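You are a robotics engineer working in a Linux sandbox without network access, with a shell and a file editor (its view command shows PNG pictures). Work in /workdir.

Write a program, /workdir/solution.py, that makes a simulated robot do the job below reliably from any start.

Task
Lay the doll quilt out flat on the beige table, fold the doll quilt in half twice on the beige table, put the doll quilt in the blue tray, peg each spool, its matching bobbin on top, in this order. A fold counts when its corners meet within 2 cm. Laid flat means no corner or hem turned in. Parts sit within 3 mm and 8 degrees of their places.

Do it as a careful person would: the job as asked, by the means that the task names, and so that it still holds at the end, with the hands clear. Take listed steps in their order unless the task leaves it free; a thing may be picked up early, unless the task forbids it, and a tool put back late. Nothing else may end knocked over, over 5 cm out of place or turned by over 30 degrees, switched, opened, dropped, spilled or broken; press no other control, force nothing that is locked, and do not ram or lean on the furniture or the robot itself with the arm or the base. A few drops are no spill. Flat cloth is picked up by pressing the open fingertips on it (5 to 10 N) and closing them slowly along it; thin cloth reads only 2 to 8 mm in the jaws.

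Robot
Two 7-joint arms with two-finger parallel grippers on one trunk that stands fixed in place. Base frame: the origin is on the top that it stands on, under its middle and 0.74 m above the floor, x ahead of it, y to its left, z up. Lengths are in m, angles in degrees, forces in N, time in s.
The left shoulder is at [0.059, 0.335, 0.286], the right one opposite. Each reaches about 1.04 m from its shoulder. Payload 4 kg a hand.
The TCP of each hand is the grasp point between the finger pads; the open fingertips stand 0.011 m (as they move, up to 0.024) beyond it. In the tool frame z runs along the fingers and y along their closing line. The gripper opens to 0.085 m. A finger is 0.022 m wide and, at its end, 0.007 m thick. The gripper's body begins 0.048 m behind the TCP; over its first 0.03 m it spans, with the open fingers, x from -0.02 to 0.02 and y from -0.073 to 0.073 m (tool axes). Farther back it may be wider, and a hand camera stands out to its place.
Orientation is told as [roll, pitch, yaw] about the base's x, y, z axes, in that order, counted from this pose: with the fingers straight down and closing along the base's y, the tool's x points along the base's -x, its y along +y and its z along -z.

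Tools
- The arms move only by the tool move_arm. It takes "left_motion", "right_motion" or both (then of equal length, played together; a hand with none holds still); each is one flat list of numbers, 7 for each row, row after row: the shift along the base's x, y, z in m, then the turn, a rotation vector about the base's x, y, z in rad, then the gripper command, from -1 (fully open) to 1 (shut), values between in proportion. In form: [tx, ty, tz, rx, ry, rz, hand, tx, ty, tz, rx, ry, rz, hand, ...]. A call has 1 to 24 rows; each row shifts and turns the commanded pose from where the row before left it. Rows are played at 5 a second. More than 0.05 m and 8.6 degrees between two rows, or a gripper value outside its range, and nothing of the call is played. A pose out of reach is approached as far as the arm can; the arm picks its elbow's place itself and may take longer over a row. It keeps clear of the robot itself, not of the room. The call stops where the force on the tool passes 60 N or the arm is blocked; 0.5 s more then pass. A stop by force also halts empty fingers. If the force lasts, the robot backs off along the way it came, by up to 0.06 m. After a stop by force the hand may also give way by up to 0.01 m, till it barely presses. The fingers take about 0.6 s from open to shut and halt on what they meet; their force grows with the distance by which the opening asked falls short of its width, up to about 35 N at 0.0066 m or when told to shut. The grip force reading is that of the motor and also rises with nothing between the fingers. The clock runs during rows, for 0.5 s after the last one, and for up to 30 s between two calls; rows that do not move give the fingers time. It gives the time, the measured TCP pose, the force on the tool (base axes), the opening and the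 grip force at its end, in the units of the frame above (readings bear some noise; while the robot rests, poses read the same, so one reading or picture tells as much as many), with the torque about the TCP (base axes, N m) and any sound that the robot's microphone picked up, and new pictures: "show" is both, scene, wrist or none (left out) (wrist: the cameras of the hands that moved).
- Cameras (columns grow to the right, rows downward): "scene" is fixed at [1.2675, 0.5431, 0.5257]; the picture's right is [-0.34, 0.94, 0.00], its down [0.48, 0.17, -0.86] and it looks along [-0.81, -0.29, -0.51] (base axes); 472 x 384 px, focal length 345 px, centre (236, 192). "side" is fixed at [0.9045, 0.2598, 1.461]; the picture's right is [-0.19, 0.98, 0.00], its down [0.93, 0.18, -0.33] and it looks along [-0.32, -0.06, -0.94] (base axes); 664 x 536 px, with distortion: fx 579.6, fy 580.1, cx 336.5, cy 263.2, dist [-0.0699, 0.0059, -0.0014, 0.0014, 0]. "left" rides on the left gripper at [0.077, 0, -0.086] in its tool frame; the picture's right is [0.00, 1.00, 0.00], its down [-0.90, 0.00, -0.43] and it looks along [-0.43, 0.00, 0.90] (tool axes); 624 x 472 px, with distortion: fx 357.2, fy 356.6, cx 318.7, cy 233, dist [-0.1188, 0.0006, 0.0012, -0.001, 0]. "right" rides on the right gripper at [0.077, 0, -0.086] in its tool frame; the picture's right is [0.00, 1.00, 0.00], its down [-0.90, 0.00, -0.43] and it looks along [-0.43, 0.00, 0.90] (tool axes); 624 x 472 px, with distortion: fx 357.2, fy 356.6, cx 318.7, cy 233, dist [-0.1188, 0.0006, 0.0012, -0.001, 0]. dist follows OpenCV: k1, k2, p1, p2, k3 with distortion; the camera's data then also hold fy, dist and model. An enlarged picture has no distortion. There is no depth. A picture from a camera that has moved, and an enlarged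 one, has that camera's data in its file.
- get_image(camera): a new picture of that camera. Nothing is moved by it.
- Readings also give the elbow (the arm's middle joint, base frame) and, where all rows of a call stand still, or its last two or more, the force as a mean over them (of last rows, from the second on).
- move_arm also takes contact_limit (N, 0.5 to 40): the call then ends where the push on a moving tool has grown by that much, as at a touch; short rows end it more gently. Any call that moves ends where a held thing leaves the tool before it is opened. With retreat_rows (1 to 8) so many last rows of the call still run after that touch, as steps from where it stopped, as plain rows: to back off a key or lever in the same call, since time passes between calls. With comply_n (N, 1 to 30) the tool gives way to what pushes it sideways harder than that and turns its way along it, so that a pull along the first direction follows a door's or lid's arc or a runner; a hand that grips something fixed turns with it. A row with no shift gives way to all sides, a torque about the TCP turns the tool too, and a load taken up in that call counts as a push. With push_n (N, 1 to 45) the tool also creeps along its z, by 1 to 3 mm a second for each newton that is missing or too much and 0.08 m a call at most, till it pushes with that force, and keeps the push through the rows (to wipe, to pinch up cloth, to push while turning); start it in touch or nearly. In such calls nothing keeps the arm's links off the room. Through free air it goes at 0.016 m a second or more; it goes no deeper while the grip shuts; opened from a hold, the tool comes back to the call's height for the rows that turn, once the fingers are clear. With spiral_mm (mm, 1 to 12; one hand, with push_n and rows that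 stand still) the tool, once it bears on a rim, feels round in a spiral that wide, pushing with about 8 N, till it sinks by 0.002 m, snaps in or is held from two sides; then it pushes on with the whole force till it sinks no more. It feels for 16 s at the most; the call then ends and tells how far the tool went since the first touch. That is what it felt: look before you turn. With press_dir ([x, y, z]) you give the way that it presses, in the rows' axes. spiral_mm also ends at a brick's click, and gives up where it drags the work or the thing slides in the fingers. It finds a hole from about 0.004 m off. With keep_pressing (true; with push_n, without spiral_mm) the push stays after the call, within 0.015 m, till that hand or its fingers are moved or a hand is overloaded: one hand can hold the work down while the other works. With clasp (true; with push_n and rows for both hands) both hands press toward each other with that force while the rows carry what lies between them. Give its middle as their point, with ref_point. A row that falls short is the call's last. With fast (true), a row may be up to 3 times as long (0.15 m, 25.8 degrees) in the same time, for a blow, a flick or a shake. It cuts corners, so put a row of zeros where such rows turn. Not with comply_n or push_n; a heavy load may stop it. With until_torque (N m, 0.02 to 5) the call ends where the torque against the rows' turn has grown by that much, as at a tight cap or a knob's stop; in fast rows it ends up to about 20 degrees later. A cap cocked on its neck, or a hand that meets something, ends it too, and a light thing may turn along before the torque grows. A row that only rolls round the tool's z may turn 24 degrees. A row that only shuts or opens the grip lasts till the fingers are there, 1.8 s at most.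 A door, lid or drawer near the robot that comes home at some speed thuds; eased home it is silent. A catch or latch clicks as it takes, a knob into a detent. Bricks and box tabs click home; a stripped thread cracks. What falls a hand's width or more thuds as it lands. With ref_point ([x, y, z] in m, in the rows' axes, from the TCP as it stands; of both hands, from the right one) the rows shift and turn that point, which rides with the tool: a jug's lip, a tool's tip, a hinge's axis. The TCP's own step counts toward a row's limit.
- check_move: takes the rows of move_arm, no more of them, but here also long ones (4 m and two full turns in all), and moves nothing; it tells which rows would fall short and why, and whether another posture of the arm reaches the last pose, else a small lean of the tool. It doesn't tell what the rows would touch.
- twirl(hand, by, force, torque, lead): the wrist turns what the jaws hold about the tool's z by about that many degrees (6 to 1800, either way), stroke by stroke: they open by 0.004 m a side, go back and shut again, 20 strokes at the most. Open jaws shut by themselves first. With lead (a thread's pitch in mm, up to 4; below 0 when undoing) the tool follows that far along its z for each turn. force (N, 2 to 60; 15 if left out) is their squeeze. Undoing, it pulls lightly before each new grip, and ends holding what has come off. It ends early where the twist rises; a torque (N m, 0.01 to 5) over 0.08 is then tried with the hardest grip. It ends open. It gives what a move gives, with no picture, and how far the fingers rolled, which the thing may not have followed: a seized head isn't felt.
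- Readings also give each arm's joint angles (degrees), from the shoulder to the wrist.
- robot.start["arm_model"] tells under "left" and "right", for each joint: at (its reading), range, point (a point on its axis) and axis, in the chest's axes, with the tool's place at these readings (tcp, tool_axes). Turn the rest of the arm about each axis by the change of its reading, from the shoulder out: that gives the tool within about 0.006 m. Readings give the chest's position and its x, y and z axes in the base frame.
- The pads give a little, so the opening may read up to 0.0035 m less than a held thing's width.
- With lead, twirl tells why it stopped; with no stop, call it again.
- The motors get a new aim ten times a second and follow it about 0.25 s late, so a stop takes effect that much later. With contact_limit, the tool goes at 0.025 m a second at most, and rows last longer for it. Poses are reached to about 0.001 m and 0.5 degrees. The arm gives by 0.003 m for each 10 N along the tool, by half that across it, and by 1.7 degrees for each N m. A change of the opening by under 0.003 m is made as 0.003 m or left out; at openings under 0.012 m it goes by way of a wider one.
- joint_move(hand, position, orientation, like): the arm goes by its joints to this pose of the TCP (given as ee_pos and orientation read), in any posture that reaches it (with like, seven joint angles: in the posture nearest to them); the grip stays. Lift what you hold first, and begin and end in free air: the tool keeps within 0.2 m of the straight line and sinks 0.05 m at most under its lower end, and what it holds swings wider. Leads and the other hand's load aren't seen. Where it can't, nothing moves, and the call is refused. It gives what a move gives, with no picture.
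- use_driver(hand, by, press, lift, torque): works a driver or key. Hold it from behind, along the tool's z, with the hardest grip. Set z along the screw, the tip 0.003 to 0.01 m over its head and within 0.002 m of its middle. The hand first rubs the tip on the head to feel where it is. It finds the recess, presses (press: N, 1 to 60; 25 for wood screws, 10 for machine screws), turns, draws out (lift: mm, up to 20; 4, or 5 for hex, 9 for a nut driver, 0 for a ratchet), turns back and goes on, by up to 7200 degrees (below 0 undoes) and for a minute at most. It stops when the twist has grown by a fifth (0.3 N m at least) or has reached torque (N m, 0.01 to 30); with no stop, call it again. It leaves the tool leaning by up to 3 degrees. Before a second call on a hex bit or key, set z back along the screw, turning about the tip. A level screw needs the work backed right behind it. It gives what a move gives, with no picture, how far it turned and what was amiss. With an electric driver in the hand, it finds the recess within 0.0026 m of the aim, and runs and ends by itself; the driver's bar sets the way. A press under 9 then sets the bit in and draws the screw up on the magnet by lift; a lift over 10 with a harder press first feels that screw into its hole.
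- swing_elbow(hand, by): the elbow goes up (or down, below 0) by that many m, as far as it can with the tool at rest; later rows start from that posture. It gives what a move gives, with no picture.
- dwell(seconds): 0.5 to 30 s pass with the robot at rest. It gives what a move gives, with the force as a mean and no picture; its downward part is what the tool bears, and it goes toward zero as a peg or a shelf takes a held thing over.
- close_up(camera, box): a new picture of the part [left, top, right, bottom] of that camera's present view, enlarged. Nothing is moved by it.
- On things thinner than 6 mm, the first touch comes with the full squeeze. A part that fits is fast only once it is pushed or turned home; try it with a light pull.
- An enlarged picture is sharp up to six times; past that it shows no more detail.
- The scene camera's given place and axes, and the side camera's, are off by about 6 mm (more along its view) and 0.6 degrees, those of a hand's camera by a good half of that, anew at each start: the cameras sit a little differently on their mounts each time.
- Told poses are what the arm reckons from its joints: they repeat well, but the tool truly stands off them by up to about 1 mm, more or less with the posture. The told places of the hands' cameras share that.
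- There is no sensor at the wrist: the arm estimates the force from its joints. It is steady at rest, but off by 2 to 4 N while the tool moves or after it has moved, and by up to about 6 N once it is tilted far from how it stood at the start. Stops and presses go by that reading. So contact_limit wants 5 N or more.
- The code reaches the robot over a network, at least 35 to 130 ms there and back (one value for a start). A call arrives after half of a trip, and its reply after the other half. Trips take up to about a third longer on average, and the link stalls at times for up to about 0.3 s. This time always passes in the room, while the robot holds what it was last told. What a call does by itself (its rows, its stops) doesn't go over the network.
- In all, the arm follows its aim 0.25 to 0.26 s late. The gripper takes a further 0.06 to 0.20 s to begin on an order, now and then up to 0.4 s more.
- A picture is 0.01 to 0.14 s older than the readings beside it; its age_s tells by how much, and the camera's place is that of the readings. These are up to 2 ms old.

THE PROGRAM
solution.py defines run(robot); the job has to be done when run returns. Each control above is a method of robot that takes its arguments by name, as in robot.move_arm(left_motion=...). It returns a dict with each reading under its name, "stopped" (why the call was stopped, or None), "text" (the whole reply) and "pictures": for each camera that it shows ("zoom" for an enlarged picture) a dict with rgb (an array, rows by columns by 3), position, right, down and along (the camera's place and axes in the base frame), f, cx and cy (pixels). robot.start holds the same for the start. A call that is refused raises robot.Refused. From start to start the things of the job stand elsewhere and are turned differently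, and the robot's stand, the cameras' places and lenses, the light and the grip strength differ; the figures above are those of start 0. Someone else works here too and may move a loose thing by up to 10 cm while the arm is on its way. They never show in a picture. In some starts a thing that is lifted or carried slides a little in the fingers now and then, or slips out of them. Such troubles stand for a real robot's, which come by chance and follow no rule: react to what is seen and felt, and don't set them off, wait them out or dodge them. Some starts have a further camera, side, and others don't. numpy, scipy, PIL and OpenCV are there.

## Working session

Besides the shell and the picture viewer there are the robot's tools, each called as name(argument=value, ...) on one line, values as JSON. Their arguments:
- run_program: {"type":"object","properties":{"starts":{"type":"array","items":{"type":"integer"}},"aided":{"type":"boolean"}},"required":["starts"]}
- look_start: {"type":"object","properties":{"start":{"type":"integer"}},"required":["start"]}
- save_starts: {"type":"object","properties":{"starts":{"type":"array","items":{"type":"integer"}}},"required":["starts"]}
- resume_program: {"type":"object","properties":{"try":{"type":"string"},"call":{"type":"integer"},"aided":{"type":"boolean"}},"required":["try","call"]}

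Start 0 reads:
time_s: 0.0
left_ee_pos: [0.4548, 0.5577, 0.2797]
left_orientation: [0.0, 0.0, 0.0]
left_ft_force: [0.0, 0.0, 0.0]
left_moment: [0.0, 0.0, 0.0]
left_finger_gap: 0.0853
left_finger_force: 0.1
left_joint angles: [-8.9, 22.8, 31.2, 85.6, -12.1, 74.9, -138.6]
left_elbow: [0.223, 0.3619, 0.672]
right_ee_pos: [0.4988, -0.3355, 0.2438]
right_orientation: [0.0, 0.0, -0.1]
right_ft_force: [0.0, 0.0, 0.0]
right_moment: [0.0, 0.0, 0.0]
right_finger_gap: 0.0853
right_finger_force: 0.1
right_joint angles: [-44.2, 46.5, -82.9, 90.9, 46.3, 84.3, 138.3]
right_elbow: [0.2681, -0.547, 0.5801]
chest position: [-0.0004, -0.0001, 0.2859]
chest axes: [[1.0, 0.0004, 0.0], [-0.0004, 1.0, 0.0], [0.0, 0.0, 1.0]]
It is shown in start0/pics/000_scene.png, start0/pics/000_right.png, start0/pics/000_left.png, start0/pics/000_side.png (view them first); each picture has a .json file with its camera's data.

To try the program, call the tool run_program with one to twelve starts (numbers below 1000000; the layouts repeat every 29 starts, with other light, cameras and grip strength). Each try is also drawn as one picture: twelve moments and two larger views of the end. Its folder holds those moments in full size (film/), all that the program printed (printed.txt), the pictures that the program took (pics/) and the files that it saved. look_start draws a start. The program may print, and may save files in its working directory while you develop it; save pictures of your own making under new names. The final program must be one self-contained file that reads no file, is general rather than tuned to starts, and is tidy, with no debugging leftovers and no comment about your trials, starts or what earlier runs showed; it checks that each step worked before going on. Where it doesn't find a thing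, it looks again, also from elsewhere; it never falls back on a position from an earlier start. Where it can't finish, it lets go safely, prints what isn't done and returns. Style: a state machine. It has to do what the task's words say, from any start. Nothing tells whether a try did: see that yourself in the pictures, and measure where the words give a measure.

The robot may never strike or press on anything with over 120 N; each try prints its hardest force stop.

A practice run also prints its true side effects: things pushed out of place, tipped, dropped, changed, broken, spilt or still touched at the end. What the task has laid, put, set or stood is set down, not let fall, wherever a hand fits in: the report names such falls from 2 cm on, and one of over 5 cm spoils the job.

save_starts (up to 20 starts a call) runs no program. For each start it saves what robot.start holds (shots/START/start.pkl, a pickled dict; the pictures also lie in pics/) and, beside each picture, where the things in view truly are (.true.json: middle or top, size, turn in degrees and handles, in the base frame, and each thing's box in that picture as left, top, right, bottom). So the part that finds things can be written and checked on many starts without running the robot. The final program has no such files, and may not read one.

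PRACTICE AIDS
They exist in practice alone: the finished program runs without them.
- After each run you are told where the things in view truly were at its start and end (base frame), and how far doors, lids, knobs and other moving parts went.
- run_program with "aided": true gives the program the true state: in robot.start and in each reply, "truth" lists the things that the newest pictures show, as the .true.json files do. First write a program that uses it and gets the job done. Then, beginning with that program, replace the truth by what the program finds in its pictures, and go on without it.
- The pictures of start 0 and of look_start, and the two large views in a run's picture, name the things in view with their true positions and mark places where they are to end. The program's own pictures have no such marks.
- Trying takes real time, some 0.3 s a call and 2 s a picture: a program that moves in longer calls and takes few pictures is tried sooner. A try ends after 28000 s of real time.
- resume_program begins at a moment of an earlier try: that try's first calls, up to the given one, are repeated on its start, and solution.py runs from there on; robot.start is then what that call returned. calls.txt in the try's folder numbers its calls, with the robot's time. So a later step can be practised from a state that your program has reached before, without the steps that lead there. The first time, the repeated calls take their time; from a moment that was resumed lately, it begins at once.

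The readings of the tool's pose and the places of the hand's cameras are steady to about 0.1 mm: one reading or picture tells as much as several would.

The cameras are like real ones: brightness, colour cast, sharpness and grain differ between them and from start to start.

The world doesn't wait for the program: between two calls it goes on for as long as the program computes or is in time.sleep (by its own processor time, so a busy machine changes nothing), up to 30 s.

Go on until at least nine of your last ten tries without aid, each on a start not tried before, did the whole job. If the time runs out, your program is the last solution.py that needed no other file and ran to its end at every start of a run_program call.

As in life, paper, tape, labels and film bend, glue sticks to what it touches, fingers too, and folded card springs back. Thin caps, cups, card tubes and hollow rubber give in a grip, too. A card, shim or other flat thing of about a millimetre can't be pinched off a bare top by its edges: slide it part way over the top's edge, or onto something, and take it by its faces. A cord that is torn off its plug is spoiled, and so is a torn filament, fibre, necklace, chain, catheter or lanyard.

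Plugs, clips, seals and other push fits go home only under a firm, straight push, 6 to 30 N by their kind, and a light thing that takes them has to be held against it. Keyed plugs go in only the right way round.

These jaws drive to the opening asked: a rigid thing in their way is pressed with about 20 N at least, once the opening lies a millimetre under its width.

```bash
cd /workdir; ls -laR . | head -50; nproc; free -g; python3 -c "import sys,numpy,scipy,cv2,PIL;print(sys.version,numpy.__version__,scipy.__version__,cv2.__version__,PIL.__version__)"; pip list 2>/dev/null
```

```text
.:
total 16
drwxr-xr-x  4 agent agent 4096 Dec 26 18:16 .
drwxr-xr-x 22 root  root  4096 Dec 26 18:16 ..
drwxr-xr-x  2 agent agent 4096 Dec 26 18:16 pics
drwxr-xr-x  3 agent agent 4096 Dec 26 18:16 start0

./pics:
total 8
drwxr-xr-x 2 agent agent 4096 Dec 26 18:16 .
drwxr-xr-x 4 agent agent 4096 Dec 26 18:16 ..

./start0:
total 12
drwxr-xr-x 3 agent agent 4096 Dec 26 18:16 .
drwxr-xr-x 4 agent agent 4096 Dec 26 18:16 ..
drwxr-xr-x 2 agent agent 4096 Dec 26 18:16 pics

./start0/pics:
total 1376
drwxr-xr-x 2 agent agent   4096 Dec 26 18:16 .
drwxr-xr-x 3 agent agent   4096 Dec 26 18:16 ..
-rw-r--r-- 1 agent agent    273 Jan  1  1970 000_left.json
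-rw-r--r-- 1 agent agent 400269 Jan  1  1970 000_left.png
-rw-r--r-- 1 agent agent    271 Jan  1  1970 000_right.json
-rw-r--r-- 1 agent agent 325108 Jan  1  1970 000_right.png
-rw-r--r-- 1 agent agent    197 Jan  1  1970 000_scene.json
-rw-r--r-- 1 agent agent 251076 Jan  1  1970 000_scene.png
-rw-r--r-- 1 agent agent    274 Jan  1  1970 000_side.json
-rw-r--r-- 1 agent agent 398586 Jan  1  1970 000_side.png
2
               total        used        free      shared  buff/cache   available
Mem:               3           0           3           0           0           3
Swap:              0           0           0
3.13.15 (main, Aug  5 2026, 12:25:43) [GCC 15.3.0] 2.3.5 1.16.1 4.12.0 12.3.0
```

View /workdir/start0/pics/000_scene.png

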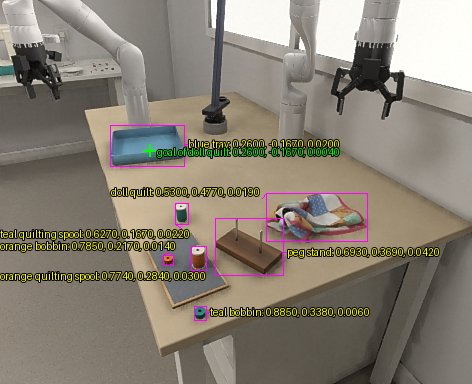

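View /workdir/start0/pics/000_side.png

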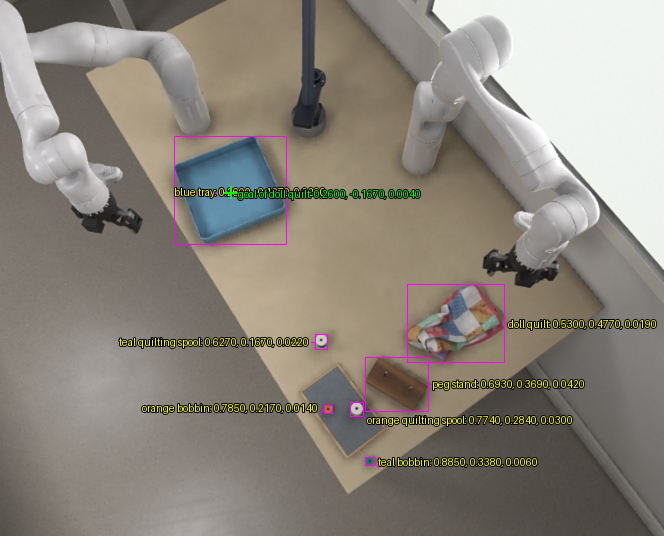

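View /workdir/start0/pics/000_left.png

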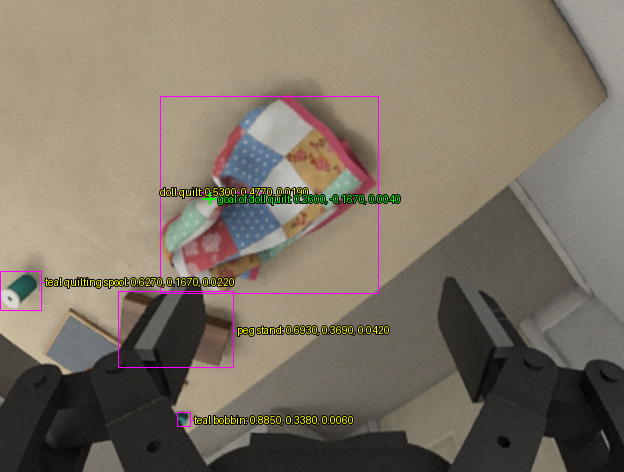

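View /workdir/start0/pics/000_right.png

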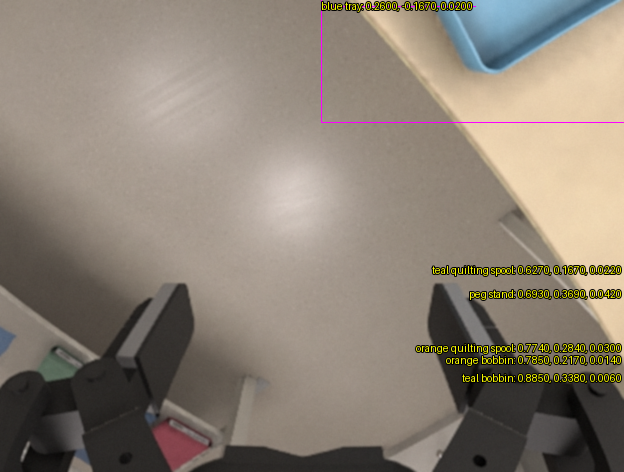

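save_starts(starts=[0,1,2,3,4,5,6,7,8,9,10,11,12,13,14,15,16,17,18,19])

```text
shots/0: start.pkl, pics/000_scene.true.json, pics/000_right.true.json, pics/000_left.true.json, pics/000_side.true.json
shots/1: start.pkl, pics/000_scene.true.json, pics/000_right.true.json, pics/000_left.true.json, pics/000_side.true.json
shots/2: start.pkl, pics/000_scene.true.json, pics/000_right.true.json, pics/000_left.true.json, pics/000_side.true.json
shots/3: start.pkl, pics/000_scene.true.json, pics/000_right.true.json, pics/000_left.true.json, pics/000_side.true.json
shots/4: start.pkl, pics/000_scene.true.json, pics/000_right.true.json, pics/000_left.true.json, pics/000_side.true.json
shots/5: start.pkl, pics/000_scene.true.json, pics/000_right.true.json, pics/000_left.true.json, pics/000_side.true.json
shots/6: start.pkl, pics/000_scene.true.json, pics/000_right.true.json, pics/000_left.true.json, pics/000_side.true.json
shots/7: start.pkl, pics/000_scene.true.json, pics/000_right.true.json, pics/000_left.true.json, pics/000_side.true.json
shots/8: start.pkl, pics/000_scene.true.json, pics/000_right.true.json, pics/000_left.true.json, pics/000_side.true.json
shots/9: start.pkl, pics/000_scene.true.json, pics/000_right.true.json, pics/000_left.true.json, pics/000_side.true.json
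shots/10: start.pkl, pics/000_scene.true.json, pics/000_right.true.json, pics/000_left.true.json, pics/000_side.true.json
shots/11: start.pkl, pics/000_scene.true.json, pics/000_right.true.json, pics/000_left.true.json, pics/000_side.true.json
shots/12: start.pkl, pics/000_scene.true.json, pics/000_right.true.json, pics/000_left.true.json, pics/000_side.true.json
shots/13: start.pkl, pics/000_scene.true.json, pics/000_right.true.json, pics/000_left.true.json, pics/000_side.true.json
shots/14: start.pkl, pics/000_scene.true.json, pics/000_right.true.json, pics/000_left.true.json, pics/000_side.true.json
shots/15: start.pkl, pics/000_scene.true.json, pics/000_right.true.json, pics/000_left.true.json, pics/000_side.true.json
shots/16: start.pkl, pics/000_scene.true.json, pics/000_right.true.json, pics/000_left.true.json, pics/000_side.true.json
shots/17: start.pkl, pics/000_scene.true.json, pics/000_right.true.json, pics/000_left.true.json, pics/000_side.true.json
shots/18: start.pkl, pics/000_scene.true.json, pics/000_right.true.json, pics/000_left.true.json, pics/000_side.true.json
shots/19: start.pkl, pics/000_scene.true.json, pics/000_right.true.json, pics/000_left.true.json, pics/000_side.true.json
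```

```bash
cd /workdir; cat start0/pics/*.json
```

```text
{"position": [0.3777, 0.5575, 0.3643], "right": [0.0009, 1.0, -0.0009], "down": [0.9026, -0.0005, 0.4305], "along": [0.4305, -0.0013, -0.9026], "f": 357.2, "cx": 318.7, "cy": 233.0, "fy": 356.6, "dist": [-0.1188, 0.0006, 0.0012, -0.001, 0], "model": "radial", "age_s": 0.1}{"position": [0.4221, -0.3348, 0.3286], "right": [0.0021, 1.0, -0.0011], "down": [0.9028, -0.0014, 0.43], "along": [0.43, -0.002, -0.9028], "f": 357.2, "cx": 318.7, "cy": 233.0, "fy": 356.6, "dist": [-0.1188, 0.0006, 0.0012, -0.001, 0], "model": "radial", "age_s": 0.095}{"position": [1.2675, 0.5431, 0.5257], "right": [-0.341, 0.9401, 0.0], "down": [0.4772, 0.1731, -0.8616], "along": [-0.8099, -0.2938, -0.5076], "f": 345.0, "cx": 236.0, "cy": 192.0, "age_s": 0.097}{"position": [0.9045, 0.2598, 1.461], "right": [-0.1891, 0.982, 0.0], "down": [0.9276, 0.1786, -0.3281], "along": [-0.3222, -0.062, -0.9446], "f": 579.6, "cx": 336.5, "cy": 263.2, "fy": 580.1, "dist": [-0.0699, 0.0059, -0.0014, 0.0014, 0], "model": "radial", "age_s": 0.108}
```

save_starts(starts=[20,21,22,23,24,25,26,27,28,29,30,31])

```text
shots/20: start.pkl, pics/000_scene.true.json, pics/000_right.true.json, pics/000_left.true.json, pics/000_side.true.json
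shots/21: start.pkl, pics/000_scene.true.json, pics/000_right.true.json, pics/000_left.true.json, pics/000_side.true.json
shots/22: start.pkl, pics/000_scene.true.json, pics/000_right.true.json, pics/000_left.true.json, pics/000_side.true.json
shots/23: start.pkl, pics/000_scene.true.json, pics/000_right.true.json, pics/000_left.true.json, pics/000_side.true.json
shots/24: start.pkl, pics/000_scene.true.json, pics/000_right.true.json, pics/000_left.true.json, pics/000_side.true.json
shots/25: start.pkl, pics/000_scene.true.json, pics/000_right.true.json, pics/000_left.true.json, pics/000_side.true.json
shots/26: start.pkl, pics/000_scene.true.json, pics/000_right.true.json, pics/000_left.true.json, pics/000_side.true.json
shots/27: start.pkl, pics/000_scene.true.json, pics/000_right.true.json, pics/000_left.true.json, pics/000_side.true.json
shots/28: start.pkl, pics/000_scene.true.json, pics/000_right.true.json, pics/000_left.true.json, pics/000_side.true.json
shots/29: start.pkl, pics/000_scene.true.json, pics/000_right.true.json, pics/000_left.true.json, pics/000_side.true.json
shots/30: start.pkl, pics/000_scene.true.json, pics/000_right.true.json, pics/000_left.true.json, pics/000_side.true.json
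shots/31: start.pkl, pics/000_scene.true.json, pics/000_right.true.json, pics/000_left.true.json, pics/000_side.true.json
```

```bash
cd /workdir; ls shots/0 shots/0/pics; cat shots/0/pics/000_scene.true.json; echo; python3 -c "
import pickle
d=pickle.load(open('shots/0/start.pkl','rb'))
for k,v in d.items():
    if k=='pictures':
        for c,p in v.items(): print(c,{a:(b if a!='rgb' else b.shape) for a,b in p.items()})
    else: print(k,':',v)
"
```

```text
shots/0:
pics
start.pkl

shots/0/pics:
000_left.json
000_left.png
000_left.true.json
000_right.json
000_right.png
000_right.true.json
000_scene.json
000_scene.png
000_scene.true.json
000_side.json
000_side.png
000_side.true.json
{"time_s": 0.0, "things": [{"name": "doll quilt", "centre": [0.53, 0.477, 0.019], "corners": [[0.568, 0.377, 0.004], [0.616, 0.482, 0.009], [0.497, 0.623, 0.001], [0.403, 0.528, 0.021]], "top_z": 0.066, "own_corners": [[0.569, 0.499, 0.003], [0.582, 0.421, 0.001], [0.423, 0.541, 0.001], [0.497, 0.623, 0.001]], "lies_open": 0.26, "box": [266, 193, 367, 241]}, {"name": "beige table", "top": [0.172, 0.082, 0.0], "size": [1.42, 0.8], "yaw": 45.0}, {"name": "basket", "top": [0.26, -0.167, 0.004], "size": [0.239, 0.239], "yaw": 35.0}, {"name": "peg stand", "centre": [0.693, 0.369, 0.042], "size": [0.14, 0.07, 0.083], "yaw": 70.0, "tilt": 0, "foot_top_z": [0.0, 0.083], "box": [215, 218, 283, 275]}, {"name": "teal quilting spool", "centre": [0.627, 0.167, 0.022], "size": [0.028, 0.027, 0.044], "yaw": -77.0, "tilt": 0, "foot_top_z": [0.0, 0.044], "box": [175, 203, 188, 224]}, {"name": "teal bobbin", "centre": [0.885, 0.338, 0.006], "size": [0.02, 0.019, 0.012], "yaw": -5.0, "tilt": 0, "foot_top_z": [0.0, 0.012], "box": [194, 306, 206, 320]}, {"name": "orange quilting spool", "centre": [0.774, 0.284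, 0.03], "size": [0.028, 0.027, 0.044], "yaw": 47.0, "tilt": 0, "foot_top_z": [0.008, 0.052], "box": [191, 246, 206, 270]}, {"name": "orange bobbin", "centre": [0.785, 0.217, 0.014], "size": [0.02, 0.019, 0.012], "yaw": 47.0, "tilt": 0, "foot_top_z": [0.008, 0.02], "box": [163, 255, 173, 265]}, {"name": "blue tray", "centre": [0.26, -0.167, 0.02], "size": [0.245, 0.245, 0.04], "yaw": 35.0, "tilt": 0, "foot_top_z": [0.0, 0.04], "box": [110, 125, 184, 166]}]}
stopped : None
text : time_s: 0.0
left_ee_pos: [0.4548, 0.5577, 0.2797]
left_orientation: [0.0, 0.0, 0.0]
left_ft_force: [0.0, 0.0, 0.0]
left_moment: [0.0, 0.0, 0.0]
left_finger_gap: 0.0853
left_finger_force: 0.1
left_joint angles: [-8.9, 22.8, 31.2, 85.6, -12.1, 74.9, -138.6]
left_elbow: [0.223, 0.3619, 0.672]
right_ee_pos: [0.4988, -0.3355, 0.2438]
right_orientation: [0.0, 0.0, -0.1]
right_ft_force: [0.0, 0.0, 0.0]
right_moment: [0.0, 0.0, 0.0]
right_finger_gap: 0.0853
right_finger_force: 0.1
right_joint angles: [-44.2, 46.5, -82.9, 90.9, 46.3, 84.3, 138.3]
right_elbow: [0.2681, -0.547, 0.5801]
chest position: [-0.0004, -0.0001, 0.2859]
chest axes: [[1.0, 0.0004, 0.0], [-0.0004, 1.0, 0.0], [0.0, 0.0, 1.0]]
time_s : 0.0
left_ee_pos : [0.4548, 0.5577, 0.2797]
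left_orientation : [0.0, 0.0, 0.0]
left_ft_force : [0.0, 0.0, 0.0]
left_moment : [0.0, 0.0, 0.0]
left_finger_gap : 0.0853
left_finger_force : 0.1
left_joint angles : [-8.9, 22.8, 31.2, 85.6, -12.1, 74.9, -138.6]
left_elbow : [0.223, 0.3619, 0.672]
right_ee_pos : [0.4988, -0.3355, 0.2438]
right_orientation : [0.0, 0.0, -0.1]
right_ft_force : [0.0, 0.0, 0.0]
right_moment : [0.0, 0.0, 0.0]
right_finger_gap : 0.0853
right_finger_force : 0.1
right_joint angles : [-44.2, 46.5, -82.9, 90.9, 46.3, 84.3, 138.3]
right_elbow : [0.2681, -0.547, 0.5801]
chest position : [-0.0004, -0.0001, 0.2859]
chest axes : [[1.0, 0.0004, 0.0], [-0.0004, 1.0, 0.0], [0.0, 0.0, 1.0]]
scene {'position': array([1.2675, 0.5431, 0.5257]), 'right': array([-0.341 ,  0.9401,  0.    ]), 'down': array([ 0.4772,  0.1731, -0.8616]), 'along': array([-0.8099, -0.2938, -0.5076]), 'f': 345.0, 'cx': 236.0, 'cy': 192.0, 'age_s': 0.097, 'rgb': (384, 472, 3)}
right {'position': array([ 0.4221, -0.3348,  0.3286]), 'right': array([ 0.0021,  1.    , -0.0011]), 'down': array([ 0.9028, -0.0014,  0.43  ]), 'along': array([ 0.43  , -0.002 , -0.9028]), 'f': 357.2, 'cx': 318.7, 'cy': 233.0, 'fy': 356.6, 'dist': array([-0.1188,  0.0006,  0.0012, -0.001 ,  0.    ]), 'model': 'radial', 'age_s': 0.095, 'rgb': (472, 624, 3)}
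left {'position': array([0.3777, 0.5575, 0.3643]), 'right': array([ 9.e-04,  1.e+00, -9.e-04]), 'down': array([ 9.026e-01, -5.000e-04,  4.305e-01]), 'along': array([ 0.4305, -0.0013, -0.9026]), 'f': 357.2, 'cx': 318.7, 'cy': 233.0, 'fy': 356.6, 'dist': array([-0.1188,  0.0006,  0.0012, -0.001 ,  0.    ]), 'model': 'radial', 'age_s': 0.1, 'rgb': (472, 624, 3)}
side {'position': array([0.9045, 0.2598, 1.461 ]), 'right': array([-0.1891,  0.982 ,  0.    ]), 'down': array([ 0.9276,  0.1786, -0.3281]), 'along': array([-0.3222, -0.062 , -0.9446]), 'f': 579.6, 'cx': 336.5, 'cy': 263.2, 'fy': 580.1, 'dist': array([-0.0699,  0.0059, -0.0014,  0.0014,  0.    ]), 'model': 'radial', 'age_s': 0.108, 'rgb': (536, 664, 3)}
arm_model : {'left': {'at': [-8.93, 22.85, 31.24, 85.63, -12.05, 74.9, -138.64], 'range': [[-175.0, 175.0], [-126.0, 126.0], [-175.0, 175.0], [2.0, 145.0], [-175.0, 175.0], [-117.0, 117.0], [-175.0, 175.0]], 'point': [[0.06, 0.33, -0.1283], [0.0592, 0.3353, 0.0], [0.1389, 0.3543, 0.1939], [0.2234, 0.3621, 0.3865], [0.3784, 0.49, 0.3309], [0.4553, 0.5574, 0.3033], [0.4554, 0.5572, 0.1358]], 'axis': [[0.0, 0.0, -1.0], [-0.1552, 0.9879, 0.0], [0.3835, 0.0603, 0.9216], [-0.6049, 0.7704, 0.2014], [0.725, 0.6374, -0.2608], [-0.6603, 0.751, -0.0002], [-0.0001, -0.0003, -1.0]], 'slides': [False, False, False, False, False, False, False], 'tcp': [0.4554, 0.5572, -0.0062], 'tool_axes': [[-1.0, 0.0006, 0.0001], [0.0006, 1.0, -0.0003], [-0.0001, -0.0003, -1.0]]}, 'right': {'at': [-44.15, 46.47, -82.93, 90.89, 46.3, 84.29, 138.29], 'range': [[-175.0, 175.0], [-126.0, 126.0], [-175.0, 175.0], [2.0, 145.0], [-175.0, 175.0], [-117.0, 117.0], [-175.0, 175.0]], 'point': [[0.06, -0.33, -0.1283], [0.0563, -0.3339, 0.0], [0.1613, -0.4447, 0.1449], [0.2681, -0.5473, 0.2944], [0.4206, -0.406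, 0.2782], [0.4993, -0.3359, 0.2676], [0.4991, -0.3358, 0.1001]], 'axis': [[0.0, 0.0, 1.0], [0.6966, 0.7175, 0.0], [-0.5202, 0.505, -0.6887], [-0.4047, 0.5644, 0.7195], [-0.7439, -0.6608, 0.0999], [-0.6641, 0.7476, 0.0003], [0.0006, 0.0001, 1.0]], 'slides': [False, False, False, False, False, False, False], 'tcp': [0.499, -0.3358, -0.0419], 'tool_axes': [[-1.0, 0.0017, 0.0006], [0.0017, 1.0, -0.0001], [-0.0006, -0.0001, -1.0]]}}
```

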